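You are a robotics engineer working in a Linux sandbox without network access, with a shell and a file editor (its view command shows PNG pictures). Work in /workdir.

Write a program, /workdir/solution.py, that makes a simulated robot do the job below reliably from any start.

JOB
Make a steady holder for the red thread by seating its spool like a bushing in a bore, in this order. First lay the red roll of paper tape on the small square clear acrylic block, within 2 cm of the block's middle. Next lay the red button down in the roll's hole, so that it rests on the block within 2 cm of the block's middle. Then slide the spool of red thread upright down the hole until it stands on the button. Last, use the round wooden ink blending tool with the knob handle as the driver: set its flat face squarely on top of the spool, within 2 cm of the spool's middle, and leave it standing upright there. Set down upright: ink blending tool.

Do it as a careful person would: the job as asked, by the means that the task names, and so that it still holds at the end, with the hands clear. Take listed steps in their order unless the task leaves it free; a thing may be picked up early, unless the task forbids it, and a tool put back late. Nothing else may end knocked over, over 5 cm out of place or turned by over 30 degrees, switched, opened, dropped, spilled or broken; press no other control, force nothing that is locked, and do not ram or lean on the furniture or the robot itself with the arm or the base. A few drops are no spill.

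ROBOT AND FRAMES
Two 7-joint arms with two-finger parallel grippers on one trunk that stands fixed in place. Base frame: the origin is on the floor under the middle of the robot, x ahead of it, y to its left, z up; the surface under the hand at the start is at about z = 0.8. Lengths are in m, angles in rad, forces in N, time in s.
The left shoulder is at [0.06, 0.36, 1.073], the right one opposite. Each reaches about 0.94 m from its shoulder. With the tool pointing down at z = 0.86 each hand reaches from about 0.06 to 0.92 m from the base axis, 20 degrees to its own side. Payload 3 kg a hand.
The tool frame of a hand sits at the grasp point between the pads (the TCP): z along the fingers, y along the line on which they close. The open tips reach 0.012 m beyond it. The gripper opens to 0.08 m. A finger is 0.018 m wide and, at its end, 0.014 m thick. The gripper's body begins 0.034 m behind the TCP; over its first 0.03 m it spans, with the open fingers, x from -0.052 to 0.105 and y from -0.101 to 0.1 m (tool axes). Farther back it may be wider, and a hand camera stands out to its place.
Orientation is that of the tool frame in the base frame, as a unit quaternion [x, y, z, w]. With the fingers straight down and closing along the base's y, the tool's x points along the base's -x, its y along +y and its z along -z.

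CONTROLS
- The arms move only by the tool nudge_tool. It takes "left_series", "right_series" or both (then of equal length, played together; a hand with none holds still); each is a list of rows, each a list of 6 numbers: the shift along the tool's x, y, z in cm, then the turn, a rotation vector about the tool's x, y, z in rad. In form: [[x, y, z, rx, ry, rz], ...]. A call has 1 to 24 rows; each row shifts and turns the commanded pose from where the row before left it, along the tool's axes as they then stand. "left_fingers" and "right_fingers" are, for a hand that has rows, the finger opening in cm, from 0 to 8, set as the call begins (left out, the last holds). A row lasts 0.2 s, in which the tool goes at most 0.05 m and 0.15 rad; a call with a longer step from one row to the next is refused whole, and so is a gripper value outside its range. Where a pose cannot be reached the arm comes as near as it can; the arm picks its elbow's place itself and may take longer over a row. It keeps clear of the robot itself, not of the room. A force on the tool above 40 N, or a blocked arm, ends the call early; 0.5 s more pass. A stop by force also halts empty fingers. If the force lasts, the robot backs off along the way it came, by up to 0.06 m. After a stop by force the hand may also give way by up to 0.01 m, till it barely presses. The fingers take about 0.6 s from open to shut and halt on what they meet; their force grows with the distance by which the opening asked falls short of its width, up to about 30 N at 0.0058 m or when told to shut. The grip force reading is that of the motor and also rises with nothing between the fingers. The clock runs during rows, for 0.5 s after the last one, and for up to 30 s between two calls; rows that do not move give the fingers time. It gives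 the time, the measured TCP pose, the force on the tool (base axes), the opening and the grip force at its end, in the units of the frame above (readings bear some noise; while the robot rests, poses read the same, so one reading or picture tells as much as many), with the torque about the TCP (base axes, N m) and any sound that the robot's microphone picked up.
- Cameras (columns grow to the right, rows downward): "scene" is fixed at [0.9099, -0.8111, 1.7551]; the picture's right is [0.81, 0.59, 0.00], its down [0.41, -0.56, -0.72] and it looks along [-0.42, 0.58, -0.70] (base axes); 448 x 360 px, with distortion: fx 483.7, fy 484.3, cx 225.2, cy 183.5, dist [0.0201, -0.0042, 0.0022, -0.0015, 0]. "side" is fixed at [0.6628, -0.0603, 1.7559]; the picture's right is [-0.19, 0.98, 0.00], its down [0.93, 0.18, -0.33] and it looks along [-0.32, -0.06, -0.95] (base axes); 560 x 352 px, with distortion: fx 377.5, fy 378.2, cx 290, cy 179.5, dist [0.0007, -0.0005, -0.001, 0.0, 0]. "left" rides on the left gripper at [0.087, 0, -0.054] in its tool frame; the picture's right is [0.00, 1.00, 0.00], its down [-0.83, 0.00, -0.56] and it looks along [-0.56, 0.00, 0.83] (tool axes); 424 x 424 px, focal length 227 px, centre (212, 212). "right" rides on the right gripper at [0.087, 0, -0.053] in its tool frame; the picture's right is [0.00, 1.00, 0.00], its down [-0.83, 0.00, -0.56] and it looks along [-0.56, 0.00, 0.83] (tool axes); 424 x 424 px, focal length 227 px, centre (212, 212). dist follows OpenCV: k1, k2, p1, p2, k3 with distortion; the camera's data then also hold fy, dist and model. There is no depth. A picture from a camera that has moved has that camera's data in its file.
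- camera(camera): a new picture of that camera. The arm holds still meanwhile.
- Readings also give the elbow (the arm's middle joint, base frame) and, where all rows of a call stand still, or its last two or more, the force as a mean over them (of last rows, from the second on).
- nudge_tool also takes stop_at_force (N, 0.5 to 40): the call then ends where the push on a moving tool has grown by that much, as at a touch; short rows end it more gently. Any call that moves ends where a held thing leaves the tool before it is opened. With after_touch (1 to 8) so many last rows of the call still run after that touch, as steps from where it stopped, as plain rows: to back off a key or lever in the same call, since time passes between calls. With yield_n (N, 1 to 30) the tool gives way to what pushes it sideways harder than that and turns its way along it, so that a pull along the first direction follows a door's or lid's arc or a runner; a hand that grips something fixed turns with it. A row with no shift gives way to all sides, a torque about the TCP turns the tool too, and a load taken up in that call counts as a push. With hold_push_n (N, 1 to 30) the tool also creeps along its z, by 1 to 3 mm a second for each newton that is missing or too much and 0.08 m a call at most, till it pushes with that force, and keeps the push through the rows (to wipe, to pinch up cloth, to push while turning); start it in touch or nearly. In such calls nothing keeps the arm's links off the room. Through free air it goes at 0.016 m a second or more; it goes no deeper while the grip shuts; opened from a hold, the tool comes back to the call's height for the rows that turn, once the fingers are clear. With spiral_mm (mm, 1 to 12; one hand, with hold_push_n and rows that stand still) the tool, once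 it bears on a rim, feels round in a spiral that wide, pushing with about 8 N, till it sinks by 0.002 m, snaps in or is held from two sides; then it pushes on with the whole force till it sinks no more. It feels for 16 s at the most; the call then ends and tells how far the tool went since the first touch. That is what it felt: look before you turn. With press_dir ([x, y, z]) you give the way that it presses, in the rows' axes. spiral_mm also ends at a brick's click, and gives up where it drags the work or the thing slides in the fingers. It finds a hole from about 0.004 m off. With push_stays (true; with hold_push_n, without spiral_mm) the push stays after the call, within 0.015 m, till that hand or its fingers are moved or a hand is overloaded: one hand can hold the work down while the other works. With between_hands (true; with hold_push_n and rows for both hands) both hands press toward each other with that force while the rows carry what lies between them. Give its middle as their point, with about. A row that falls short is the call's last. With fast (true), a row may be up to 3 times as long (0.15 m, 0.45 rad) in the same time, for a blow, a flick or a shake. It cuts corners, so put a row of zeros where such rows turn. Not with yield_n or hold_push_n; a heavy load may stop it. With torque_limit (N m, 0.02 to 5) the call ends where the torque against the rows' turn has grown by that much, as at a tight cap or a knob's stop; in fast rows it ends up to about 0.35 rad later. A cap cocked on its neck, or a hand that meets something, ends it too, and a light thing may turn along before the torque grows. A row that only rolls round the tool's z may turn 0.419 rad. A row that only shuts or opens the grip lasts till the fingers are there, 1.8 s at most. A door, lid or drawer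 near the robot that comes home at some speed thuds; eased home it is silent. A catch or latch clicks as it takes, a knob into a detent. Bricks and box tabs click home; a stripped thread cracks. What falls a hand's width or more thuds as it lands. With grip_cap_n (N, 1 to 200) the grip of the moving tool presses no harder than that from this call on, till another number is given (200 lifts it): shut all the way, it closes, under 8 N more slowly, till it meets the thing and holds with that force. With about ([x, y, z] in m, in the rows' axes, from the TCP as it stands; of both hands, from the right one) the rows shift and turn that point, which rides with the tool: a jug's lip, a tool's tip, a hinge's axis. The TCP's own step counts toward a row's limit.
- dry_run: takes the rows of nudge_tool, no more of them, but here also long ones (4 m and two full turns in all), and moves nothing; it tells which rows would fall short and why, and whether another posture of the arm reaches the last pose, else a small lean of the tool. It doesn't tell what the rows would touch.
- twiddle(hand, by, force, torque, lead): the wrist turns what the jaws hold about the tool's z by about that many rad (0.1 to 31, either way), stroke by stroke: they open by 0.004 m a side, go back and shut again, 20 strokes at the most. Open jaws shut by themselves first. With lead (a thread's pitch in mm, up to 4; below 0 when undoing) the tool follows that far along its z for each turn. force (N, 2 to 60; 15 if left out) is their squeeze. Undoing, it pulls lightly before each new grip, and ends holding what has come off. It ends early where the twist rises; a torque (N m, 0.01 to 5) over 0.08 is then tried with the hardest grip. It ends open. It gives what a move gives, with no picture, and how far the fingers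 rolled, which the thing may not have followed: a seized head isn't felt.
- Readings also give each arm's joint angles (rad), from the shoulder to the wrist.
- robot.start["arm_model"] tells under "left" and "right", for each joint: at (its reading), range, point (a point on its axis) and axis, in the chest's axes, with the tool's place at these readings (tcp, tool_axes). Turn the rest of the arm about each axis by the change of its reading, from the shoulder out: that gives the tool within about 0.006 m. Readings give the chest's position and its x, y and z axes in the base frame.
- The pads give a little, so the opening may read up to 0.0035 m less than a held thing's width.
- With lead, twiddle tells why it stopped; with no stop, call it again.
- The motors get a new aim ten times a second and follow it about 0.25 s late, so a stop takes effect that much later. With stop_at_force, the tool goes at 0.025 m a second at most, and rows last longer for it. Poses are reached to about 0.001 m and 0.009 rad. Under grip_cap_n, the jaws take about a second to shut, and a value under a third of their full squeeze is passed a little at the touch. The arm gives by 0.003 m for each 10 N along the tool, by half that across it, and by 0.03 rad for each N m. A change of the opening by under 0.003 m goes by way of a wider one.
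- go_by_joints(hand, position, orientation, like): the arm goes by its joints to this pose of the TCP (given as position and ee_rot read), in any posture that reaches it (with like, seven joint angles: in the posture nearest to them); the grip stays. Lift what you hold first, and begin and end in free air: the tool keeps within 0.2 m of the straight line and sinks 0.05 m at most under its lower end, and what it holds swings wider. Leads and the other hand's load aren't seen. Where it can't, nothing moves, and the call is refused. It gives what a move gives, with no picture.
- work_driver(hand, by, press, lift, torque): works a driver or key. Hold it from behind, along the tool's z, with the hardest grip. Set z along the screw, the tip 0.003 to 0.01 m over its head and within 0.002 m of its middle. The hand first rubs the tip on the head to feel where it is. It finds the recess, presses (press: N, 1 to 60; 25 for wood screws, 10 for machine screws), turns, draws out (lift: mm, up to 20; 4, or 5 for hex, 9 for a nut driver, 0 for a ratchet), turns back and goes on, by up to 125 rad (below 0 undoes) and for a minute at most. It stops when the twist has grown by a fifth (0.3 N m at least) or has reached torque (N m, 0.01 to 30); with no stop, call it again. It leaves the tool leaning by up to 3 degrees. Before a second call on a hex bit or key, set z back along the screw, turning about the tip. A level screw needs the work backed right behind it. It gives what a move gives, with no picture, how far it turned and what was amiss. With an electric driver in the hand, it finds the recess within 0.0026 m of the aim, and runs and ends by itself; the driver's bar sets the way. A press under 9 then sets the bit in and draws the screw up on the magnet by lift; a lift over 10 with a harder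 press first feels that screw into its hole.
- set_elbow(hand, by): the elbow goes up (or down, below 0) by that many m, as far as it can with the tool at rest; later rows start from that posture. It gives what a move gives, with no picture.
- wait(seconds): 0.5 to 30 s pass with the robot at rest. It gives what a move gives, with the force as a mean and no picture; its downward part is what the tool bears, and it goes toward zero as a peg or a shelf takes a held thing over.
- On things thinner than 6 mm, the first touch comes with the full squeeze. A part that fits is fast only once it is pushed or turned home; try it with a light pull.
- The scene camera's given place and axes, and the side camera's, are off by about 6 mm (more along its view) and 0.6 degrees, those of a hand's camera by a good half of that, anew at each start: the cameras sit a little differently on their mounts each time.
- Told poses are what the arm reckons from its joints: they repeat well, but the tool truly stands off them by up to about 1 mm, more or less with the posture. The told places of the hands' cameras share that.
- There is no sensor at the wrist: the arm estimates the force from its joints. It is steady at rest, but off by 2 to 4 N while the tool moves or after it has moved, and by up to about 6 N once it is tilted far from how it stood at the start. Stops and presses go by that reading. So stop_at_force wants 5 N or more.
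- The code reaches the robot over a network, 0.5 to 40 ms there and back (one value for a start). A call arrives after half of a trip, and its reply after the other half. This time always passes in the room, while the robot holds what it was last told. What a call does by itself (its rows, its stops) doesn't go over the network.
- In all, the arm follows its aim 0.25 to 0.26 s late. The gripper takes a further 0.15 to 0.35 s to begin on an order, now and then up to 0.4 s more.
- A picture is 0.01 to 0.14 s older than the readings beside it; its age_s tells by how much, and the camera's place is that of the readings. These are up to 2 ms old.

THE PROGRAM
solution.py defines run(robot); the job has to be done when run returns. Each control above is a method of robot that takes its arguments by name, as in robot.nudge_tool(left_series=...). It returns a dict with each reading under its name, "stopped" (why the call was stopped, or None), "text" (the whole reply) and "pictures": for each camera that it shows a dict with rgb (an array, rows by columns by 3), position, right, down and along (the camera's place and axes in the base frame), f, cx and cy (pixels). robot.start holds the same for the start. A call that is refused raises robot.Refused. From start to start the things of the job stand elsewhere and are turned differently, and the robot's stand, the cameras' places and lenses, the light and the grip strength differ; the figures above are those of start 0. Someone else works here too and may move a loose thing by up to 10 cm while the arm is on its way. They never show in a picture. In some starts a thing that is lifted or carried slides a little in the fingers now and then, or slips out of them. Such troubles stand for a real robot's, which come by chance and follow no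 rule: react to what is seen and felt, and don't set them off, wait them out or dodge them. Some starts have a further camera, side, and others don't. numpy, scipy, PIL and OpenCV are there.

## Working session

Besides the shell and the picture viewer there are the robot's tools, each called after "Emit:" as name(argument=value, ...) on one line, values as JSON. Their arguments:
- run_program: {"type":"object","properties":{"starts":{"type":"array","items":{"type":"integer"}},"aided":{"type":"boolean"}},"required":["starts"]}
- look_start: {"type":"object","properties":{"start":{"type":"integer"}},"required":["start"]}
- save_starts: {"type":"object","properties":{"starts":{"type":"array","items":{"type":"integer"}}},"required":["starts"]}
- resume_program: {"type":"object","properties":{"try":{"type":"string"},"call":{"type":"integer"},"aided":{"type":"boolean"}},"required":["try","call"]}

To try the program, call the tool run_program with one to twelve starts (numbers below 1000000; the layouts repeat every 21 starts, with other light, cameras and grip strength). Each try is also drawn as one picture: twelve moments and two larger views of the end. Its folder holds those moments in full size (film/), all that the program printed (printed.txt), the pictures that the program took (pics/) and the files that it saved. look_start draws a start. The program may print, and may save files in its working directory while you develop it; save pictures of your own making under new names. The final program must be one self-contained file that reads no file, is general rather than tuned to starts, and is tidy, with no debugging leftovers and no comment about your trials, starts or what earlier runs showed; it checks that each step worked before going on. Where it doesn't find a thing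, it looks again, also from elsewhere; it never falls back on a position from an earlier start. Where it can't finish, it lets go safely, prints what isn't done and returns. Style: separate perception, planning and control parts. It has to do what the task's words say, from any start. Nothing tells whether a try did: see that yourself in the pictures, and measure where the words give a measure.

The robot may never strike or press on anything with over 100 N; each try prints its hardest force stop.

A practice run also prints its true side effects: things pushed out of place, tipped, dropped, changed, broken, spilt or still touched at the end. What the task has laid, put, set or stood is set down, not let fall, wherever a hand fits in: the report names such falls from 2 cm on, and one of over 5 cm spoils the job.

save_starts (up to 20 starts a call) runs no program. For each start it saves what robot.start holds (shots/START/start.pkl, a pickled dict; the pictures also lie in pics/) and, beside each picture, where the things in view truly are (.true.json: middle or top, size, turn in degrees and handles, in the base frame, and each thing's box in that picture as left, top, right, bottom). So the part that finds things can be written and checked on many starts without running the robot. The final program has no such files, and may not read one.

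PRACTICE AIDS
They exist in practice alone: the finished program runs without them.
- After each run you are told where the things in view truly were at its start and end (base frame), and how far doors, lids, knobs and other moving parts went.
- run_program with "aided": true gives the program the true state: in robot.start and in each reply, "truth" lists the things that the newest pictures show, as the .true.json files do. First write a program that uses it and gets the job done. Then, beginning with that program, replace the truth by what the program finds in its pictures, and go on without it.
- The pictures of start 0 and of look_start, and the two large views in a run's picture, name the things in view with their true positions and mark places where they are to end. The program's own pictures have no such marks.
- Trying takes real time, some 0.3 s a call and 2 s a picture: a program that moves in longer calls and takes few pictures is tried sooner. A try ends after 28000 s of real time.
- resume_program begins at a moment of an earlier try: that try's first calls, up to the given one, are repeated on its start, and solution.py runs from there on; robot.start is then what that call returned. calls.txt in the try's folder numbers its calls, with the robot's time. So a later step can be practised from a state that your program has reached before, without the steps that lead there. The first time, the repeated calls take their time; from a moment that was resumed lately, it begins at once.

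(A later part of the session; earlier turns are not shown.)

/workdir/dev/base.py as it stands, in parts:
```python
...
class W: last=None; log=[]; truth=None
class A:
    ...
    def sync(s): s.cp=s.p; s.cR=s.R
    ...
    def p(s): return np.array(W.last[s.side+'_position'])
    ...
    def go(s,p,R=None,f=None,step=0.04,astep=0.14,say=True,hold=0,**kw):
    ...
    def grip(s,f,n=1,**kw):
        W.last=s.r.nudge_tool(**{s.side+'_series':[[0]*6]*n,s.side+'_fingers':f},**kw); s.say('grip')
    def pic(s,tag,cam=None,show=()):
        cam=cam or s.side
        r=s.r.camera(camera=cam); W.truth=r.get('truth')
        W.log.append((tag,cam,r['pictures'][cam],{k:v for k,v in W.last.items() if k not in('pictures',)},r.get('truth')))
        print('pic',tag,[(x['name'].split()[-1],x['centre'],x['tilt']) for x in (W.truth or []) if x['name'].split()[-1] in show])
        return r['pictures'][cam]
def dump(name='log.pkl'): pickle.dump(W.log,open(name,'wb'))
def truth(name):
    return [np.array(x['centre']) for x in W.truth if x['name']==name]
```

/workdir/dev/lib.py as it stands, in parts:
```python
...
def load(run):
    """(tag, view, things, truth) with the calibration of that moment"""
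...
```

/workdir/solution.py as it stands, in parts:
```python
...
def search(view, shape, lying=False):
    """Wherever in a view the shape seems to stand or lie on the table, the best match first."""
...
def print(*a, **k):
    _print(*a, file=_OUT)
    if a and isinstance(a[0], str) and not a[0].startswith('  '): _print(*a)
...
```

```bash
cd /workdir; grep -l '##' runs/0[012]*/printed.txt | head -20; grep -h '##' runs/01[5-9]*/printed.txt runs/02[0-2]*/printed.txt | cut -c1-330 | head -40
```

```text
runs/008_start0/printed.txt
runs/011_start0/printed.txt
runs/012_start0/printed.txt
runs/013_start0/printed.txt
runs/014_start0/printed.txt
runs/015_start0/printed.txt
runs/016_start0/printed.txt
runs/018_start0/printed.txt
runs/019_start0/printed.txt
runs/020_start0/printed.txt
runs/021_start0/printed.txt
runs/022_start0/printed.txt
## in s,t,h [0.1 0.8 5.6] tilt 27.0 F [-1.8 -0.1  6.9] T [-0.04 -0.2 ]  [('roll', [0.661, -0.058, 0.822], 1), ('block', [0.662, -0.058, 0.809], 1), ('spool', [0.667, -0.066, 0.853], 27)]
##  F8 a0.47 s,t,h [-1.1 -0.4  1.4] tilt 27.0 F [-1.   1.6  3.5] T [-0.   -0.15]  [('roll', [0.661, -0.06, 0.822], 0), ('block', [0.663, -0.058, 0.809], 0), ('spool', [0.665, -0.066, 0.849], 27)]
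##  F14 a0.47 s,t,h [-0.4  0.2  1.1] tilt 27.1 F [-0.9 -0.6 10.1] T [-0.01 -0.05]  [('roll', [0.662, -0.06, 0.822], 0), ('block', [0.663, -0.058, 0.809], 0), ('spool', [0.666, -0.066, 0.849], 27)]
##  F20 a0.47 s,t,h [0.  0.8 0.3] tilt 27.2 F [-1.3 -1.  16.4] T [-0.11  0.05]  [('roll', [0.663, -0.06, 0.821], 1), ('block', [0.663, -0.058, 0.809], 1), ('spool', [0.667, -0.066, 0.848], 27)]
##  F26 a0.47 s,t,h [ 0.2  1.1 -0.4] tilt 27.3 F [-2.2  0.3 20.6] T [-0.19  0.11]  [('roll', [0.663, -0.06, 0.821], 1), ('block', [0.663, -0.058, 0.809], 1), ('spool', [0.667, -0.067, 0.847], 28)]
##  F28 a0.47 s,t,h [ 0.5  1.4 -1. ] tilt 27.4 F [-1.6  1.6 25.7] T [-0.2   0.13]  [('roll', [0.663, -0.06, 0.821], 1), ('block', [0.663, -0.058, 0.809], 1), ('spool', [0.668, -0.067, 0.847], 28)]
## c0.06 F28 a0.47 s,t,h [ 1.   2.1 -1.6] tilt 27.5 F [-0.7  5.4 28.3] T [-0.34  0.13]  [('roll', [0.663, -0.06, 0.821], 2), ('block', [0.663, -0.058, 0.809], 1), ('spool', [0.667, -0.068, 0.847], 29)]
## c0.12 F28 a0.47 s,t,h [ 1.5  0.2 -1.1] tilt 27.4 F [-0.7  8.9 27.6] T [-0.34  0.2 ]  [('roll', [0.661, -0.062, 0.821], 3), ('block', [0.663, -0.059, 0.809], 2), ('spool', [0.665, -0.07, 0.847], 29)]
## c0.0 F28 a0.47 s,t,h [ 1.  -0.5 -2.1] tilt 27.4 F [ 0.3  2.8 23.8] T [-0.    0.36]  [('roll', [0.661, -0.062, 0.821], 1), ('block', [0.662, -0.059, 0.809], 1), ('spool', [0.666, -0.068, 0.846], 29)]
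## c-0.06 F28 a0.47 s,t,h [ 0.8 -0.7 -2.4] tilt 27.4 F [ 1.8 -0.7 28. ] T [-0.01  0.16]  [('roll', [0.661, -0.062, 0.821], 0), ('block', [0.662, -0.059, 0.809], 1), ('spool', [0.667, -0.068, 0.846], 30)]
## c-0.12 F28 a0.47 s,t,h [ 0.6 -1.  -2.7] tilt 27.3 F [ 2.8 -3.6 27.1] T [-0.04  0.17]  [('roll', [0.661, -0.061, 0.821], 1), ('block', [0.662, -0.059, 0.809], 0), ('spool', [0.668, -0.067, 0.846], 31)]
## c0 F28 a0.47 s,t,h [-0.6  0.9 -3.3] tilt 27.3 F [ 2.2  2.5 29.1] T [-0.07  0.23]  [('roll', [0.661, -0.061, 0.821], 1), ('block', [0.662, -0.058, 0.809], 1), ('spool', [0.666, -0.067, 0.846], 29)]
## c0.06 F28 a0.47 s,t,h [-0.6  1.  -2.9] tilt 27.3 F [ 0.4  5.8 26.7] T [-0.29  0.37]  [('roll', [0.66, -0.061, 0.821], 2), ('block', [0.662, -0.058, 0.809], 1), ('spool', [0.665, -0.068, 0.846], 29)]
## c0.12 F28 a0.47 s,t,h [-0.8  0.7 -2.9] tilt 27.1 F [-0.9  7.8 28.7] T [-0.36  0.28]  [('roll', [0.659, -0.062, 0.821], 2), ('block', [0.662, -0.059, 0.809], 2), ('spool', [0.664, -0.068, 0.846], 28)]
## c0.0 F28 a0.47 s,t,h [-0.5 -0.9 -3.8] tilt 27.3 F [-0.6  3.  26.2] T [-0.08  0.23]  [('roll', [0.659, -0.062, 0.821], 1), ('block', [0.661, -0.059, 0.809], 1), ('spool', [0.665, -0.068, 0.846], 30)]
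## c-0.06 F28 a0.47 s,t,h [-0.5 -1.3 -4. ] tilt 27.4 F [ 0.  -0.7 27. ] T [0.02 0.28]  [('roll', [0.659, -0.062, 0.821], 0), ('block', [0.661, -0.059, 0.809], 1), ('spool', [0.666, -0.068, 0.846], 30)]
## c-0.12 F28 a0.47 s,t,h [-0.4 -0.9 -4.4] tilt 27.7 F [-0.8 -3.5 28.3] T [-0.15  0.25]  [('roll', [0.66, -0.062, 0.821], 0), ('block', [0.662, -0.059, 0.809], 0), ('spool', [0.668, -0.067, 0.846], 32)]
## c0 F28 a0.47 s,t,h [-0.6  0.8 -4.3] tilt 27.5 F [-3.6  4.1 26.7] T [-0.26  0.26]  [('roll', [0.66, -0.062, 0.821], 1), ('block', [0.662, -0.059, 0.809], 1), ('spool', [0.666, -0.068, 0.846], 30)]
## c0.06 F28 a0.47 s,t,h [-0.2  1.2 -4.4] tilt 27.6 F [-3.6  6.9 28.7] T [-0.2   0.27]  [('roll', [0.66, -0.062, 0.821], 2), ('block', [0.661, -0.059, 0.809], 1), ('spool', [0.665, -0.069, 0.846], 29)]
## c0.12 F28 a0.47 s,t,h [ 0.2  0.6 -4.3] tilt 27.3 F [-3.2  8.6 27.7] T [-0.28  0.39]  [('roll', [0.659, -0.063, 0.821], 2), ('block', [0.661, -0.059, 0.809], 1), ('spool', [0.664, -0.07, 0.846], 29)]
## c0.0 F28 a0.47 s,t,h [ 0.3 -0.6 -5.1] tilt 27.4 F [-1.9  3.2 26.7] T [-0.07  0.19]  [('roll', [0.659, -0.064, 0.821], 1), ('block', [0.661, -0.06, 0.809], 1), ('spool', [0.666, -0.07, 0.846], 30)]
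## c-0.06 F28 a0.47 s,t,h [ 0.2 -1.3 -5.5] tilt 27.1 F [-0.1 -0.1 26.4] T [-0.05  0.26]  [('roll', [0.659, -0.064, 0.821], 0), ('block', [0.661, -0.06, 0.809], 1), ('spool', [0.666, -0.069, 0.846], 31)]
## c-0.12 F28 a0.47 s,t,h [ 0.6 -1.1 -5.5] tilt 27.5 F [-0.6 -4.9 30.6] T [-0.09  0.12]  [('roll', [0.66, -0.063, 0.821], 0), ('block', [0.661, -0.06, 0.809], 0), ('spool', [0.668, -0.068, 0.846], 32)]
## c0 F28 a0.47 s,t,h [ 0.   0.7 -5.7] tilt 27.3 F [-1.9  1.8 26.5] T [-0.13  0.25]  [('roll', [0.66, -0.063, 0.821], 1), ('block', [0.661, -0.06, 0.809], 1), ('spool', [0.667, -0.069, 0.846], 30)]
## over s,t,h [-0.5  0.1  4.6] tilt -0.1 F [-1.  -1.5  0.2] T [ 0.1  -0.06]  [('roll', [0.66, -0.06, 0.822], 0), ('block', [0.662, -0.059, 0.809], 0), ('spool', [0.66, -0.06, 0.85], 2)]
##  F8 a0 s,t,h [-1.   0.1  0.5] tilt -0.1 F [-1.2 -2.1  1.1] T [ 0.16 -0.13]  [('roll', [0.66, -0.06, 0.822], 0), ('block', [0.662, -0.059, 0.809], 0), ('spool', [0.66, -0.06, 0.85], 2)]
##  F16 a0 s,t,h [-0.3  0.2 -0.4] tilt 0.4 F [-2.2 -1.2  7.5] T [ 0.15 -0.06]  [('roll', [0.66, -0.06, 0.821], 0), ('block', [0.662, -0.059, 0.809], 0), ('spool', [0.659, -0.06, 0.85], 1)]
##  F24 a0 s,t,h [-0.8  0.1 -0.7] tilt 0.5 F [-0.2 -0.2 12.9] T [ 0.16 -0.03]  [('roll', [0.66, -0.06, 0.821], 0), ('block', [0.662, -0.058, 0.809], 0), ('spool', [0.66, -0.06, 0.85], 1)]
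##  F32 a0 s,t,h [-0.8 -0.1 -0.9] tilt 0.7 F [ 0.3 -0.4 18.8] T [ 0.19 -0.06]  [('roll', [0.66, -0.06, 0.821], 0), ('block', [0.662, -0.058, 0.809], 0), ('spool', [0.66, -0.06, 0.849], 1)]
##  F35 a0 s,t,h [-1.1 -0.2 -0.8] tilt 0.8 F [ 1.  -0.5 23.7] T [ 0.23 -0.08]  [('roll', [0.66, -0.059, 0.821], 0), ('block', [0.662, -0.058, 0.809], 1), ('spool', [0.66, -0.059, 0.849], 1)]
## stroke 0.026 s,t,h [-2.8  0.4 -0.3] tilt 0.8 F [-0.3 -2.   4.7] T [ 0.23 -0.15] stopped in row 1 (right hand): the force on the to [('roll', [0.66, -0.059, 0.822], 0), ('block', [0.662, -0.058, 0.809], 0), ('spool', [0.66, -0.059, 0.85], 1)]
##  F16 a0 s,t,h [-0.9 -0.5 -0.5] tilt 0.7 F [-1.3 -1.  11.6] T [ 0.14 -0.08]  [('roll', [0.659, -0.062, 0.821], 0), ('block', [0.662, -0.058, 0.809], 0), ('spool', [0.659, -0.062, 0.85], 1)]
##  F28 a0 s,t,h [-1.5 -0.4 -0.8] tilt 0.8 F [ 1.8 -1.4 23.8] T [ 0.16 -0.25]  [('roll', [0.66, -0.062, 0.821], 0), ('block', [0.662, -0.058, 0.809], 1), ('spool', [0.66, -0.062, 0.849], 1)]
##  F34 a0 s,t,h [-1.6 -0.3 -0.9] tilt 1.2 F [ 0.9 -1.6 31.1] T [ 0.14 -0.29]  [('roll', [0.66, -0.062, 0.821], 1), ('block', [0.662, -0.058, 0.809], 1), ('spool', [0.66, -0.062, 0.849], 1)]
## stroke 0.034 s,t,h [-3.   0.4 -0.2] tilt 1.1 F [-0.5 -1.8  6.4] T [ 0.22 -0.14] stopped in row 1 (right hand): the force on the to [('roll', [0.66, -0.062, 0.822], 0), ('block', [0.662, -0.058, 0.809], 0), ('spool', [0.66, -0.062, 0.85], 1)]
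##  F16 a0 s,t,h [-0.8 -0.2 -0.5] tilt 0.5 F [-1.9 -0.6 13.5] T [ 0.09 -0.1 ]  [('roll', [0.658, -0.062, 0.821], 0), ('block', [0.662, -0.058, 0.809], 0), ('spool', [0.658, -0.062, 0.85], 1)]
##  F28 a0 s,t,h [-1.1 -0.3 -0.7] tilt 0.7 F [ 1.3 -0.2 25.7] T [ 0.12 -0.2 ]  [('roll', [0.658, -0.062, 0.821], 0), ('block', [0.662, -0.058, 0.809], 1), ('spool', [0.658, -0.062, 0.849], 1)]
##  F34 a0 s,t,h [-1.3 -0.3 -0.8] tilt 0.8 F [ 2.1  0.1 32.2] T [ 0.25 -0.18]  [('roll', [0.659, -0.062, 0.821], 0), ('block', [0.662, -0.058, 0.809], 1), ('spool', [0.658, -0.062, 0.849], 1)]
## stroke 0.042 s,t,h [-3.   0.4 -0.2] tilt 0.7 F [ 0.5 -1.8  7.8] T [ 0.17 -0.05] stopped in row 1 (right hand): the force on the to [('roll', [0.659, -0.062, 0.822], 0), ('block', [0.662, -0.058, 0.809], 0), ('spool', [0.659, -0.062, 0.85], 0)]
##  F16 a0 s,t,h [-1.1 -0.2 -0.6] tilt 0.6 F [ 0.1 -1.1 14.2] T [ 0.18 -0.04]  [('roll', [0.657, -0.062, 0.821], 0), ('block', [0.662, -0.058, 0.809], 1), ('spool', [0.657, -0.062, 0.849], 1)]
```

```bash
cd /workdir; cat dev/ins.py; cut -c1-150 runs/012_start0/printed.txt | head -40
```

```text
class Ins:
    def __init__(s,H,b,hole,sign=1,axis='y'):
        s.H=H; s.b=np.array(b); s.hole=np.array(hole); s.R0=H.R
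        u=s.R0.apply([sign,0,0] if axis=='y' else [0,sign,0]); u[2]=0; s.u=u/np.linalg.norm(u); s.v=np.cross([0,0,1],s.u); s.bias=np.zeros(3)
    def pose(s,x,h,a,t=0,c=0):
        Rn=Rot.from_rotvec(s.v*a+s.u*c)*s.R0
        return s.hole+s.u*x+s.v*t+[0,0,h]-Rn.apply(s.b),Rn
    def foot(s):
        f=s.H.p+s.H.R.apply(s.b)-s.hole; return np.array([f@s.u,f@s.v,f[2]])
    def F(s): return np.array([np.dot(W.last[s.H.side+'_contact_force'],a) for a in (s.u,s.v,[0,0,1])])
    def rep(s,tag):
        S=['spool','roll','block']
        print('##',tag,'s,t,h',(s.foot()*1000).round(1),'tilt',round(np.degrees((s.H.R*s.R0.inv()).as_rotvec()@s.v),1),'F',s.F().round(1),'T',np.round([np.dot(W.last[s.H.side+'_ft_torque'],a) for a in (s.u,s.v)],2),(W.last['stopped'] or '')[:50],[(x['name'].split()[-1],x['centre'],x['tilt']) for x in W.last['truth'] if x['name'].split()[-1] in S][:3])
    def step(s,F,a,x=0,c=0,gain=0.7,tag='',dmax=0.004):
        f=s.foot(); s.bias[:2]+=gain*(np.array([x,0])-f[:2]); s.bias[2]-=np.clip((F-s.F()[2])/2000,-dmax,dmax)
        s.H.go(*s.pose(x+s.bias[0],s.bias[2],a,s.bias[1],c),step=0.0015,astep=0.025,say=False); s.rep(f'{tag} F{F} a{a}')
## in s,t,h [0.1 0.1 2.2] tilt 29.7 F [ 0.7 -1.7  1. ] T [0.09 0.1 ]  [('roll', [0.66, -0.059, 0.822], 0), ('block', [0.662, -0.058, 0.809], 0), ('spo
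##  F8 a0.52 s,t,h [-1.1 -0.5  1.7] tilt 29.9 F [ 2.  -1.1  6.5] T [0.1  0.11]  [('roll', [0.66, -0.059, 0.822], 0), ('block', [0.662, -0.058, 0.809],
##  F16 a0.52 s,t,h [-1.1 -0.9  1. ] tilt 30.3 F [ 1.3  0.1 12.8] T [0.02 0.16]  [('roll', [0.66, -0.058, 0.821], 1), ('block', [0.662, -0.058, 0.809]
##  F24 a0.52 s,t,h [-1.3 -0.8  0.6] tilt 30.6 F [ 0.9 -0.7 18.1] T [-0.07  0.17]  [('roll', [0.66, -0.058, 0.821], 1), ('block', [0.662, -0.058, 0.80
##  F28 a0.52 s,t,h [-0.9 -0.3 -0.4] tilt 30.8 F [ 4.2 -0.6 24.1] T [-0.03  0.21]  [('roll', [0.66, -0.058, 0.821], 1), ('block', [0.663, -0.058, 0.80
##  F30 a0.52 s,t,h [ 0.4 -0.6 -2.5] tilt 30.9 F [ 5.9 -0.8 24.3] T [-0.06  0.19]  [('roll', [0.661, -0.058, 0.821], 0), ('block', [0.663, -0.058, 0.8
##  F30 a0.52 s,t,h [ 0.6 -0.2 -5.4] tilt 30.9 F [ 8.2 -1.2 25.8] T [-0.1   0.25]  [('roll', [0.662, -0.058, 0.821], 0), ('block', [0.663, -0.058, 0.8
##  F30 a0.52 s,t,h [-0.2 -0.5 -8.1] tilt 30.9 F [ 7.2 -1.6 24.3] T [-0.05  0.33]  [('roll', [0.664, -0.057, 0.821], 0), ('block', [0.664, -0.057, 0.8
##  F30 a0.52 s,t,h [ -1.1  -0.3 -12.4] tilt 31.0 F [ 6.8 -2.6 22.9] T [0.02 0.3 ]  [('roll', [0.667, -0.056, 0.821], 0), ('block', [0.664, -0.057, 0.
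pic deep []
##  F30 a0.45 s,t,h [ -1.6  -0.3 -13.7] tilt 27.2 F [ 6.5 -1.9 23.2] T [-0.03  0.45]  [('roll', [0.669, -0.056, 0.821], 0), ('block', [0.665, -0.057, 
pic right []
##  F30 a0.38 s,t,h [ -0.9  -0.1 -14.8] tilt 23.2 F [11.6  0.2 34.4] T [ 0.18 -0.03]  [('roll', [0.67, -0.056, 0.821], 0), ('block', [0.665, -0.057, 0
pic right []
##  F30 a0.31 s,t,h [ -0.3   0.1 -15.7] tilt 18.8 F [ 7.2 -2.3 23.6] T [0.08 0.31]  [('roll', [0.67, -0.056, 0.821], 0), ('block', [0.666, -0.057, 0.8
pic right []
##  F30 a0.24 s,t,h [ -0.8   0.  -16.3] tilt 15.0 F [ 8.2 -1.9 27.2] T [0.1  0.32]  [('roll', [0.672, -0.055, 0.821], 0), ('block', [0.666, -0.057, 0.
pic right []
##  F30 a0.18 s,t,h [ -1.4   0.3 -17. ] tilt 11.4 F [10.4 -0.8 30.2] T [-0.01  0.42]  [('roll', [0.674, -0.055, 0.821], 0), ('block', [0.668, -0.057, 
pic right []
##  F30 a0.12 s,t,h [ -0.3   0.3 -17.2] tilt 7.9 F [ 8.5 -0.2 29.4] T [0.05 0.38]  [('roll', [0.675, -0.055, 0.821], 0), ('block', [0.668, -0.056, 0.8
pic right []
##  F30 a0.06 s,t,h [ -0.2   0.1 -17.6] tilt 4.5 F [ 9.9 -0.6 31.9] T [0.08 0.22]  [('roll', [0.676, -0.054, 0.821], 0), ('block', [0.669, -0.056, 0.8
pic right []
##  F30 a0 s,t,h [ -1.3   0.3 -17.7] tilt 1.4 F [ 7.5 -2.  29.8] T [0.18 0.32]  [('roll', [0.678, -0.054, 0.821], 0), ('block', [0.671, -0.056, 0.809]
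pic right []
##  F30 a0 s,t,h [ -1.5   0.2 -17.8] tilt 1.6 F [ 4.1 -1.9 28.6] T [0.16 0.33]  [('roll', [0.678, -0.053, 0.821], 0), ('block', [0.671, -0.056, 0.809]
pic right []
```

```bash
cd /workdir; grep -l -E 'fast' dev/e*.py; for f in $(grep -l -E 'fast' dev/e*.py); do echo "--- $f"; cut -c1-210 $f; done; ls runs/018_start0; grep -il hardest runs/*/* 2>/dev/null | head -3
```

```text
calls.txt
film
film.png
log.pkl
pics
printed.txt
solution.py
runs/005_start0/log.pkl
runs/005_start0/printed.txt
runs/006_start0/log.pkl
```

```bash
cd /workdir; grep -l 'fast' runs/0[012]*/solution.py | head; for i in 14 15 18; do echo "--- e$i"; cut -c1-230 dev/e$i.py; done; grep -i hardest runs/005_start0/printed.txt | cut -c1-400 | head -3
```

```text
--- e14
def run(robot):
    R=A(robot,'right'); R0=down(0.3); S=['spool','roll']
    J=Ins(R,[0,0,0.0126],[0.6603,-0.0595,0.8715]); J.R0=R0
    R.go(*J.pose(0,0.004,0),step=0.005,say=False); J.bias[2]=0.004; J.rep('over')
    for F in (8,16,24,32,35): J.step(F,0)
    for d in (0.026,0.034,0.042):
        z=J.bias[2]; k=d/0.017
        R.go(*J.pose(J.bias[0]*(1+k*0.7),z-d,0,J.bias[1]*(1+k*0.7)),step=0.05,say=False); J.rep(f'stroke {d}'); print(W.last['stopped'])
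        R.pic('s',show=S)
        import re
        if float(re.search(r'at (\d+) N',W.last['stopped'] or 'at 0 N').group(1))>80: break
        J.bias[2]=J.foot()[2]; J.bias[:2]=0
        R.go(*J.pose(0,J.bias[2],0),step=0.005,say=False)
        for F in (16,28,34): J.step(F,0,dmax=0.007)
    R.sync()
    R.go(R.p+[0,0,0.03],R0); R.pic('end',show=S)
    dump()
--- e15
import re
def peak():
    m=re.search(r'at (\d+) N',W.last['stopped'] or ''); return float(m.group(1)) if m else 0
def run(robot):
    R=A(robot,'right'); R0=down(0.3); S=['spool','roll']
    top=np.array([0.660,-0.060,0.8715+0.0126-0.0005])
    for v in (0.03,0.05,0.07,0.09,0.11,0.13,0.15,0.18,0.21):
        R.go(top+[0,0,0.02],R0,say=False)
        R.go(top-[0,0,0.025],R0,step=v*0.2,say=False)
        f=peak(); print('v',v,'peak',f,'p',R.p,[(x['name'].split()[-1],x['centre'],x['tilt']) for x in W.last['truth'] if x['name'].split()[-1] in S][:3])
        R.sync(); R.go(R.p+[0,0,0.02],say=False); R.pic(f'v{v}',show=S)
        c=truth('thread spool')[0]; top[:2]=c[:2]; top[2]=c[2]+0.0215+0.0126
        if f>75: break
    dump()
--- e18
def yaws(): return [(x['name'].split()[-1],x['centre'],x['yaw'],x['tilt']) for x in W.last['truth'] if x['name'].split()[-1] in ('roll','spool')]
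def run(robot):
    R=A(robot,'right'); R0=down(0.3); S=['spool','roll']
    c=np.array([0.6600,-0.0597]); zt=0.8841; k=np.array([-0.2,0.0])
    for it in range(7):
        R.go([*c,zt+0.003],R0,f=0,say=False,hold=3); R.go(R.cp+np.r_[c,zt+0.002]-R.p,say=False); base=R.cp.copy(); base[2]=zt; out=[]
        ds=(0.001,0.003,0.006,0.010,0.014,0.018)
        for d in ds:
            R.go(base+np.r_[k*d,-d],R0,step=0.002,say=False); out.append((*((R.p[:2]-c)*1000).round(1).tolist(),round(float(R.p[2]-0.88)*1000,1),W.last['right_contact_force']))
            if W.last['stopped']: break
        print('##',it,yaws()); print('\n'.join(map(str,out)))
        if R.p[2]<0.881: R.pic('in'); break
        R.go(base+[0,0,0.003],R0,step=0.003,say=False); R.pic('seat'); print('   after',yaws())
        c=np.array(truth('thread spool')[0][:2])*0.5+c*0.5 if np.abs(truth('thread spool')[0][:2]-c).max()>0.0007 else c
        R.grip(4,n=2); R.go([*c,0.875],R0,step=0.005,say=False); R.go(R.cp+np.r_[c,0.875]-R.p,say=False); R.grip(0,grip_cap_n=10,n=3)
        p=R.cp.copy(); R.go(p+[0,0,0.002],say=False); R.go(p+[0,0,0.002],down(0.3+np.radians(3)),say=False); R.go(p-[0,0,0.0005],say=False); print('   turned',(R.p[:2]-c).round(4),yaws())
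        R.grip(4,n=2,grip_cap_n=200); R.go([*c,zt+0.004],R0,say=False)
    dump()
go t 21.2 p [ 0.5317 -0.3808  0.8126] err [-0.3 -0.8  7.6] [0. 0. 0.] F [-0.4, 1.5, 0.6] w 0.0362 0.0 stop stopped in row 6 (right hand): the force on the tool passed its limit at 40 N (the readings are from after the stop); the commanded pose is now the measured one stops so far=1, the hardest at 40 N stopped in row 6 (right hand)=the force on the tool passed its limit at 40 N (the readings are f
go t 21.9 p [ 0.5319 -0.3808  0.8136] err [0.2 0.  0. ] [0. 0. 0.] F [-0.2, 1.4, 0.6] w 0.0362 0.1 stop None stops so far=1, the hardest at 40 N
grip t 23.0 p [ 0.5319 -0.3809  0.8135] err None None F [-0.1, 1.8, 0.8] w 0.0203 30.5 stop None stops so far=1, the hardest at 40 N
```

```bash
cd /workdir; grep -n -E 'set_onto|push|fit_landed' runs/033_start0/debug.txt | cut -c1-200 | head -14; sed -n '100,118p' runs/033_start0/calls.txt | cut -c1-140; grep -E '^v ' runs/01[45]*/printed.txt | cut -c1-130
```

```text
222:  > fit_landed [tape roll[664.5, -58.4, 813.6]s0.95, thread spool[664.3, -58.0, 828.6]ax[0.003, -0.012, 1.0]s0.98] 
232:  > fit_landed [tape roll[665.0, -58.4, 813.6]s0.95, thread spool[665.0, -58.2, 828.6]ax[-0.004, -0.005, 1.0]s0.98] 
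233:  > set_onto None 
234:    126 push/lower r rows 23 t 243.5 p [0.6653, -0.0578, 0.8689] F [-0.4, 0.5, 2.9] w 0.0267 stopped in row 11 (right hand): the force on the tool changed by as much as was asked; the commanded po
297:  > fit_landed [thread spool[664.8, -57.7, 828.3]ax[0.017, -0.017, 1.0]s0.96, blending tool[665.1, -57.3, 870.9]ax[-0.006, 0.011, 1.0]s0.91] 
298:  > set_onto None 
321:Not done: the spool does not stand on the button: its flange stuck 12 mm above it under a push of 15 N
100 203.2 s nudge_tool
101 203.2 s camera
102 206.8 s nudge_tool
103 208.1 s nudge_tool
104 209.4 s nudge_tool
105 210.7 s nudge_tool
106 212.0 s nudge_tool
107 213.3 s nudge_tool
108 213.3 s camera
109 215.1 s nudge_tool
110 216.8 s nudge_tool
111 218.4 s nudge_tool
112 223.7 s nudge_tool
113 224.4 s nudge_tool
114 224.4 s camera
115 227.1 s nudge_tool
116 228.4 s nudge_tool
117 229.7 s nudge_tool
118 231.0 s nudge_tool
```

```bash
cd /workdir; sed -n '214,234p' runs/033_start0/debug.txt | cut -c1-170
cp solution.py dev/solution_v3.py
cat > dev/e23.py <<'E'
import re
def peak():
    m=re.search(r'at (\d+) N',W.last['stopped'] or ''); return float(m.group(1)) if m else 0
def run(robot):
    R=A(robot,'right'); S=['spool','roll','block']; R0=R.R; p0=R.p.copy(); print(p0, W.last['right_width'])
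    R.pic('start',show=S)
    for v,h,over in ((0.12,0.02,0.012),(0.24,0.03,0.016),(0.24,0.03,0.03)):
        R.sync(); R.go(p0+[0,0,h],R0,step=0.01,say=False,hold=3)
        for k in range(3):
            e=(p0-R.p)*[1,1,0]
            if np.linalg.norm(e)<0.0003: break
            R.go(R.cp+0.7*e,say=False,hold=3)
        print('above',((R.p-p0)*1000).round(1))
        R.go(R.cp-[0,0,h+over],step=v*0.2,say=False)
        print('v',v,'peak',peak(),((R.p-p0)*1000).round(1),W.last['right_contact_force'],W.last['right_width'],W.last['stopped'])
        R.sync(); R.go(R.p,say=False,hold=1); R.pic(f'v{v}',show=S)
        c=truth('thread spool')[0]
        if c[2]<0.8485 or peak()>70: break
        p0=R.p.copy()
    dump()
E
cat dev/base.py dev/e23.py > solution.py
```

```text
    119 bring/settle r rows 4 t 232.3 p [0.6646, -0.0591, 0.8796] F [-0.5, 2.0, 0.4] w 0.0267 
  > bring None 
    120 set_down/lower r rows 21 t 235.1 p [0.6645, -0.0585, 0.8689] F [-1.0, 2.1, 1.1] w 0.0267 stopped in row 11 (right hand): the force on the tool changed by as much 
  > set_down thread spool[664.1, -57.9, 828.6]s1.00 
    121 pic 36
      TRUE spool [ 0.664 -0.058  0.85 ] 2
  HAND thread spool true-believed (tool mm) [ 0.7  0.2 27.5] tilt 0
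  HAND thread spool true-believed (tool mm) [-0.   0.1 -0.5] tilt 2
  > fit_landed [tape roll[664.5, -58.4, 813.6]s0.95, thread spool[664.3, -58.0, 828.6]ax[0.003, -0.012, 1.0]s0.98] 
    122 set_down/bring r rows 6 t 236.9 p [0.666, -0.0576, 0.8792] F [0.2, 1.1, 0.8] w 0.0267 
    123 bring/settle r rows 4 t 238.2 p [0.6644, -0.0584, 0.879] F [1.3, 1.5, 1.0] w 0.0267 
  > bring None 
    124 set_down/lower r rows 21 t 240.7 p [0.665, -0.0586, 0.8691] F [-0.3, 1.6, 3.3] w 0.0267 stopped in row 10 (right hand): the force on the tool changed by as much a
  > set_down thread spool[665.0, -58.3, 828.6]s1.00 
    125 pic 37
      TRUE spool [ 0.664 -0.058  0.85 ] 1
  HAND thread spool true-believed (tool mm) [-0.3  0.8 28.1] tilt 0
  HAND thread spool true-believed (tool mm) [-0.8  0.6  0.1] tilt 1
  > fit_landed [tape roll[665.0, -58.4, 813.6]s0.95, thread spool[665.0, -58.2, 828.6]ax[-0.004, -0.005, 1.0]s0.98] 
  > set_onto None 
    126 push/lower r rows 23 t 243.5 p [0.6653, -0.0578, 0.8689] F [-0.4, 0.5, 2.9] w 0.0267 stopped in row 11 (right hand): the force on the tool changed by as much as w
```

Emit:
resume_program(try="033_start0", call=124, aided=true)

```text
start 0: the program ran to its end; ended at 260 s after 19 calls; force stops 2, the hardest at 41 N; side effects: spool red is still touched; picture: runs/035_start0/film.png
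truly, at the start (base frame, m): red paper tape roll middle [0.353, -0.225, 0.807], turned -166.0 degrees; small acrylic block middle [0.662, -0.058, 0.809], turned -75.0 degrees; button middle [0.532, -0.38, 0.802], turned 92.0 degrees; thread spool middle [0.443, 0.155, 0.821], turned 37.0 degrees; ink blending tool middle [0.366, 0.137, 0.832], turned 111.0 degrees; large acrylic block middle [0.605, 0.225, 0.806], turned -82.0 degrees; cream note card middle [0.705, 0.225, 0.8], turned -87.0 degrees; white background card middle [0.62, 0.35, 0.8], turned -94.0 degrees; blue ink pad lid middle [0.805, 0.225, 0.812], turned -95.0 degrees; blue ink pad middle [0.805, 0.225, 0.807], turned -95.0 degrees; button middle [0.505, -0.25, 0.802], turned -90.0 degrees; noel stamp middle [0.785, 0.32, 0.813], turned -100.0 degrees; teal sparkle pen middle [0.577, -0.415, 0.806], turned 92.0 degrees; fine-tip glue bottle middle [0.505, -0.45, 0.812], turned -90.0 degrees; glue nozzle middle [0.545, -0.45, 0.812], turned -90.0 degrees; silver sparkle pen middle [0.614, -0.418, 0.806], turned 95.0 degrees
truly, at the end (base frame, m): red paper tape roll middle [0.67, -0.055, 0.822], turned 136.0 degrees; small acrylic block middle [0.663, -0.058, 0.809], turned -74.0 degrees; button middle [0.672, -0.055, 0.816], turned -156.0 degrees; thread spool middle [0.673, -0.052, 0.864], turned -18.0 degrees; ink blending tool middle [0.366, 0.137, 0.832], turned 111.0 degrees; medium silver snowflake middle [0.678, -0.047, 0.804], turned -88.0 degrees; white card panel middle [0.719, -0.055, 0.804], turned -129.0 degrees; grid paper pad middle [0.724, -0.061, 0.802], turned -90.0 degrees; small silver snowflake middle [0.72, -0.017, 0.804], turned -67.0 degrees; large silver snowflake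 middle [0.735, -0.084, 0.804], turned -33.0 degrees; practice card middle [0.856, -0.193, 0.816], turned -100.0 degrees; scratched cutting plate middle [0.85, -0.208, 0.814], turned -96.0 degrees; aqua snowflake middle [0.831, -0.228, 0.817], turned -77.0 degrees; frosted base plate middle [0.852, -0.212, 0.807], turned -97.0 degrees; yellow plastic shim middle [0.858, -0.209, 0.812], turned -93.0 degrees; button middle [0.505, -0.25, 0.802], turned -90.0 degrees
truly, parts that move: die press crank turns from 0 (shut) to 1440 (open) degrees: 0 at the start, 0 to 0 on the way, 0 at the end; star punch button slides from 0 (shut) to 8 (open) mm: -0 at the start, -0 to -0 on the way, -0 at the end
[ 0.6647 -0.0584  0.8692] 0.0267
pic start [('roll', [0.664, -0.058, 0.822], 0), ('block', [0.662, -0.058, 0.809], 0), ('spool', [0.664, -0.058, 0.85], 1)]
above [-0.1  0.1 19.9]
v 0.12 peak 0 [ 0.9  0.7 -1.1] [-5.3, -1.8, 20.8] 0.0267 None
pic v0.12 [('roll', [0.666, -0.057, 0.821], 0), ('block', [0.663, -0.058, 0.809], 0), ('spool', [0.666, -0.057, 0.85], 1)]
above [-0.6  0.4 18.6]
v 0.24 peak 41.0 [ 3.7  2.8 -2.6] [-0.7, 1.5, 4.3] 0.0267 stopped in row 1 (right hand): the force on the tool passed its limit at 41 N (the readings are from after the stop); the commanded pose is now the measured one
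pic v0.24 [('roll', [0.668, -0.055, 0.822], 0), ('block', [0.663, -0.058, 0.809], 0), ('spool', [0.67, -0.054, 0.85], 4)]
above [-1.1  0.  28.2]
v 0.24 peak 41.0 [ 4.3  1.1 -6.1] [0.3, 1.9, 1.2] 0.016 stopped in row 2 (right hand): the force on the tool passed its limit at 41 N (the readings are from after the stop); the commanded pose is now the measured one
pic v0.24 [('roll', [0.67, -0.055, 0.822], 0), ('block', [0.663, -0.058, 0.809], 0), ('spool', [0.673, -0.052, 0.864], 2)]
```

```bash
cd /workdir; ls runs/035_start0/pics runs/035_start0/film | head -30; python3 - <<'E'
import pickle,cv2,numpy as np
L=pickle.load(open('runs/035_start0/log.pkl','rb'))
ims=[cv2.resize(e[2]['rgb'][120:400,92:332],None,fx=2,fy=2,interpolation=cv2.INTER_CUBIC) for e in L]
cv2.imwrite('dev/a.png',np.hstack(ims)[...,::-1])
for e in L: print(e[0],e[3]['right_position'],e[3]['right_width'],e[3]['right_finger_force'])
E
```

```text
runs/035_start0/film:
00_0s.png
01_46s.png
02_58s.png
03_80s.png
04_95s.png
05_112s.png
06_128s.png
07_152s.png
08_170s.png
09_203s.png
10_227s.png
11_260s.png

runs/035_start0/pics:
152_right.json
152_right.png
156_right.json
156_right.png
163_right.json
163_right.png
171_right.json
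171_right.png
start [0.6647, -0.0584, 0.8692] 0.0267 29.7
v0.12 [0.666, -0.0576, 0.8681] 0.0267 29.8
v0.24 [0.6696, -0.0549, 0.8655] 0.0267 29.4
v0.24 [0.6741, -0.0533, 0.8618] 0.016 29.7
```

View /workdir/dev/a.png

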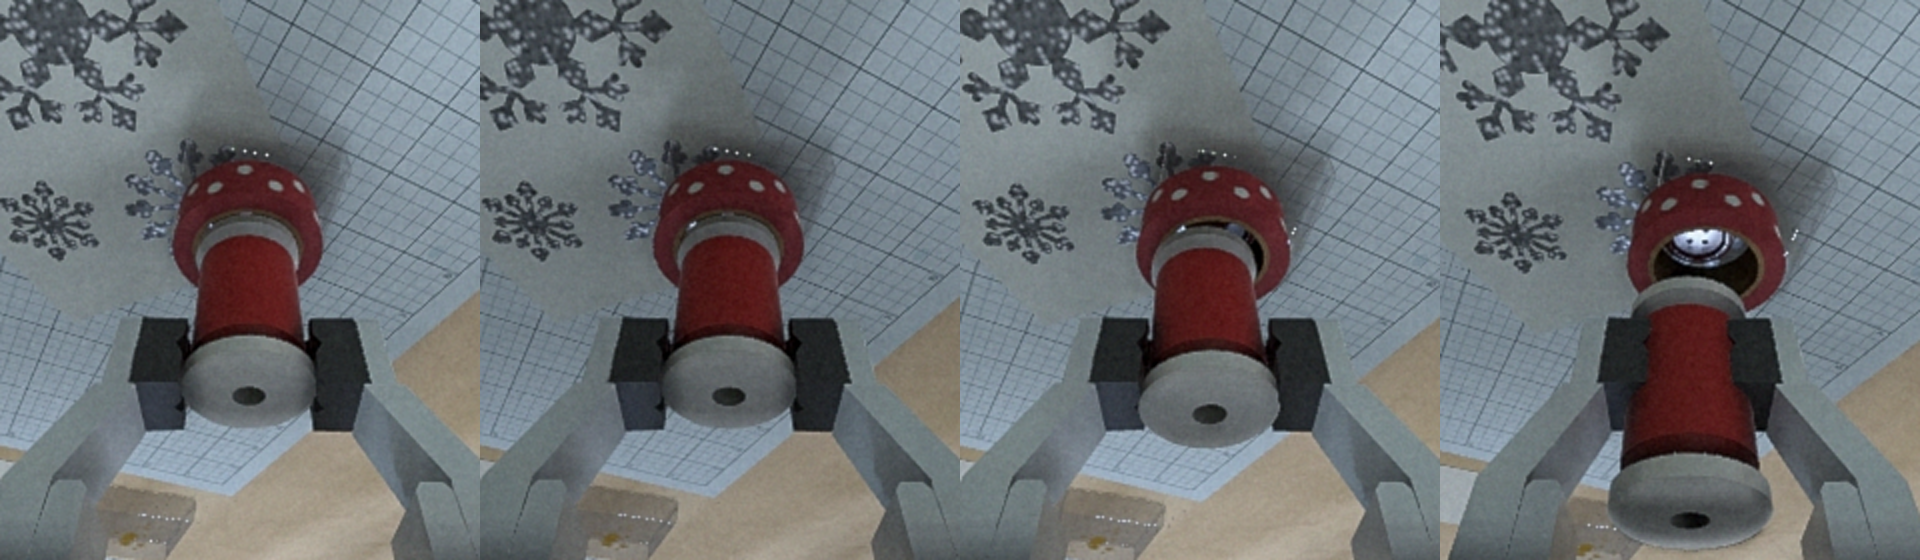

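```bash
cd /workdir; cat > dev/e24.py <<'E'
H=0.018
def run(robot):
    R=A(robot,'right'); S=['spool','roll','block']; R0=R.R; p0=R.p.copy()
    R.sync(); R.go(p0+[0,0,H],R0,step=0.01,say=False,hold=3)
    for k in range(5):
        e=(p0-R.p)*[1,1,0]
        if np.linalg.norm(e)<0.0002: break
        R.go(R.cp+0.7*e,say=False,hold=3)
    print('above',((R.p-p0)*1000).round(1))
    R.grip(3.6,n=3); R.pic('dropped',show=S)
    c=truth('thread spool')[0]
    if c[2]<0.8495:
        R.go(R.p+[0,0,0.01],say=False); R.grip(0,n=3); top=np.array([p0[0],p0[1],c[2]+0.0215+0.0126])
        R.go(top+[0,0,0.002],say=False,hold=2); base=R.cp+(top-R.p)
        for d in (0.002,0.006,0.010,0.014,0.017,0.019,0.019,0.019):
            R.go(base+[-0.17*d,-0.05*d,-d],R0,step=0.002,say=False,hold=3); print(d,((R.p-top)*1000).round(1),W.last['right_contact_force'],W.last['stopped'])
            if W.last['stopped']: break
        R.go(R.p+[0,0,0.02],say=False); R.grip(4,n=2); R.pic('pushed',show=S)
    dump()
E
cat dev/base.py dev/e24.py > solution.py
```

```text
(no output)
```

Emit:
resume_program(try="033_start0", call=124, aided=true)

```text
start 0: the program ran to its end; ended at 268 s after 22 calls; force stops 0; side effects: spool red tipped; spool red was dropped, not set down; picture: runs/036_start0/film.png
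truly, at the start (base frame, m): red paper tape roll middle [0.353, -0.225, 0.807], turned -166.0 degrees; small acrylic block middle [0.662, -0.058, 0.809], turned -75.0 degrees; button middle [0.532, -0.38, 0.802], turned 92.0 degrees; thread spool middle [0.443, 0.155, 0.821], turned 37.0 degrees; ink blending tool middle [0.366, 0.137, 0.832], turned 111.0 degrees; large acrylic block middle [0.605, 0.225, 0.806], turned -82.0 degrees; cream note card middle [0.705, 0.225, 0.8], turned -87.0 degrees; white background card middle [0.62, 0.35, 0.8], turned -94.0 degrees; blue ink pad lid middle [0.805, 0.225, 0.812], turned -95.0 degrees; blue ink pad middle [0.805, 0.225, 0.807], turned -95.0 degrees; button middle [0.505, -0.25, 0.802], turned -90.0 degrees; noel stamp middle [0.785, 0.32, 0.813], turned -100.0 degrees; teal sparkle pen middle [0.577, -0.415, 0.806], turned 92.0 degrees; fine-tip glue bottle middle [0.505, -0.45, 0.812], turned -90.0 degrees; glue nozzle middle [0.545, -0.45, 0.812], turned -90.0 degrees; silver sparkle pen middle [0.614, -0.418, 0.806], turned 95.0 degrees
truly, at the end (base frame, m): red paper tape roll middle [0.664, -0.057, 0.822], turned 133.0 degrees; small acrylic block middle [0.663, -0.057, 0.809], turned -74.0 degrees; button middle [0.665, -0.057, 0.816], turned -148.0 degrees; thread spool middle [0.714, -0.13, 0.818], turned 17.0 degrees; ink blending tool middle [0.366, 0.137, 0.832], turned 111.0 degrees; medium silver snowflake middle [0.677, -0.047, 0.804], turned -88.0 degrees; white card panel middle [0.719, -0.054, 0.804], turned -129.0 degrees; grid paper pad middle [0.724, -0.061, 0.802], turned -90.0 degrees; small silver snowflake middle [0.719, -0.017, 0.804], turned -67.0 degrees; large silver snowflake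 middle [0.735, -0.083, 0.804], turned -34.0 degrees; practice card middle [0.856, -0.193, 0.816], turned -100.0 degrees; aqua snowflake middle [0.831, -0.228, 0.817], turned -77.0 degrees; scratched cutting plate middle [0.85, -0.208, 0.814], turned -96.0 degrees; frosted base plate middle [0.852, -0.212, 0.807], turned -97.0 degrees; yellow plastic shim middle [0.858, -0.209, 0.812], turned -93.0 degrees; button middle [0.505, -0.25, 0.802], turned -90.0 degrees
above [ 0.2 -0.5 17.6]
grip t 250.4 p [ 0.6644 -0.0578  0.8868] err None None F [0.3, 1.5, 1.9] w 0.0357 0.1 stop 
pic dropped [('roll', [0.664, -0.058, 0.822], 0), ('block', [0.662, -0.058, 0.809], 0), ('spool', [0.714, -0.13, 0.818], 90)]
grip t 252.7 p [ 0.6635 -0.0572  0.8965] err None None F [-0.4, 0.0, 0.4] w 0.0 23.6 stop 
0.002 [-0.4  0.1 -2.1] [-1.0, 2.1, 2.0] None
0.006 [-1.1 -0.4 -5.4] [-0.4, 1.2, 1.8] None
0.01 [-1.1 -0.5 -9.2] [-0.4, 1.1, 2.6] None
0.014 [ -0.9  -0.5 -10.6] [-1.5, 0.9, 7.6] None
0.017 [ -0.8  -0.2 -10.7] [-0.4, -0.1, 11.9] None
0.019 [ -0.9  -0.1 -10.9] [0.0, 0.5, 15.1] None
0.019 [ -0.9   0.  -10.9] [0.2, 0.6, 15.2] None
0.019 [ -0.9   0.  -10.9] [0.0, 0.6, 15.2] None
grip t 268.2 p [ 0.664  -0.0586  0.8616] err None None F [1.2, 1.8, 0.7] w 0.04 0.0 stop 
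pic pushed [('roll', [0.664, -0.057, 0.822], 0), ('block', [0.663, -0.057, 0.809], 0), ('spool', [0.714, -0.13, 0.818], 90)]
```

```bash
cd /workdir; grep -h -E '^v [0-9]' runs/0[12]*/printed.txt | cut -c1-150; grep -h '##' runs/02[0-2]*/printed.txt runs/019*/printed.txt | grep -E 'pair|## roll|## spool' | sed -E 's/\[\(.roll.*\)\] \[/[/' | cut -c1-260
```

```text
v 0.03 peak 44.0 p [ 0.6634 -0.0587  0.8838] [('roll', [0.661, -0.059, 0.822], 0), ('spool', [0.661, -0.059, 0.85], 1)]
v 0.05 peak 47.0 p [ 0.6606 -0.0535  0.8839] [('roll', [0.661, -0.053, 0.822], 0), ('spool', [0.661, -0.053, 0.85], 1)]
v 0.07 peak 47.0 p [ 0.6658 -0.052   0.8837] [('roll', [0.663, -0.052, 0.822], 0), ('spool', [0.663, -0.052, 0.85], 0)]
v 0.09 peak 48.0 p [ 0.6642 -0.0495  0.8841] [('roll', [0.664, -0.051, 0.822], 0), ('spool', [0.664, -0.051, 0.85], 0)]
v 0.11 peak 46.0 p [ 0.6683 -0.0496  0.8838] [('roll', [0.666, -0.05, 0.822], 0), ('spool', [0.666, -0.05, 0.85], 0)]
v 0.13 peak 40.0 p [ 0.6654 -0.0507  0.8836] [('roll', [0.666, -0.05, 0.822], 0), ('spool', [0.666, -0.05, 0.85], 0)]
v 0.15 peak 40.0 p [ 0.6661 -0.0498  0.8839] [('roll', [0.667, -0.05, 0.822], 0), ('spool', [0.667, -0.05, 0.85], 0)]
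v 0.18 peak 46.0 p [ 0.6706 -0.049   0.8839] [('roll', [0.669, -0.049, 0.822], 0), ('spool', [0.668, -0.049, 0.85], 0)]
v 0.21 peak 48.0 p [ 0.6711 -0.0476  0.8838] [('roll', [0.67, -0.048, 0.822], 0), ('spool', [0.67, -0.048, 0.85], 0)]
## pair flat [ 0.3497 -0.2114  0.8133] [(67.5, 4.0), (67.3, 6.0), (67.3, 5.7), (67.0, 8.5), (67.0, 11.5), (67.0, 14.5), (66.8, 17.4), (66.8, 17.9), (66.8, 24.2), (66.5, 30.2), (66.5, 29.9)]
## pair vertex [ 0.3488 -0.2119  0.8131] [(67.5, 3.5), (67.5, 3.2), (67.3, 8.1), (67.3, 8.4), (67.0, 11.0), (67.0, 14.8), (67.0, 17.7), (67.0, 17.7), (66.8, 23.4), (66.5, 30.4), (66.5, 29.6)]
## roll [ 0.3528 -0.2244  0.8134] [(40.0, 3.3), (40.0, 5.8), (40.0, 5.8), (39.8, 8.6), (39.8, 11.1), (39.8, 15.1), (39.8, 18.0), (39.8, 17.8), (39.5, 24.4), (39.5, 30.0), (39.5, 29.5)]
## spool vertex [ 0.333  -0.1436  0.8131] [(27.2, 4.8), (27.2, 5.7), (27.2, 5.2), (27.0, 8.3), (27.0, 11.2), (27.0, 15.2), (26.7, 18.1), (26.7, 17.2), (26.7, 23.9), (26.5, 29.5), (26.5, 29.5)]
## spool flat [ 0.3323 -0.1434  0.813 ] [(27.2, 5.3), (27.2, 5.4), (27.2, 5.0), (27.0, 8.3), (27.0, 11.4), (27.0, 15.0), (26.7, 17.4), (26.7, 17.7), (26.7, 23.6), (26.5, 29.5), (26.5, 29.5)]
```

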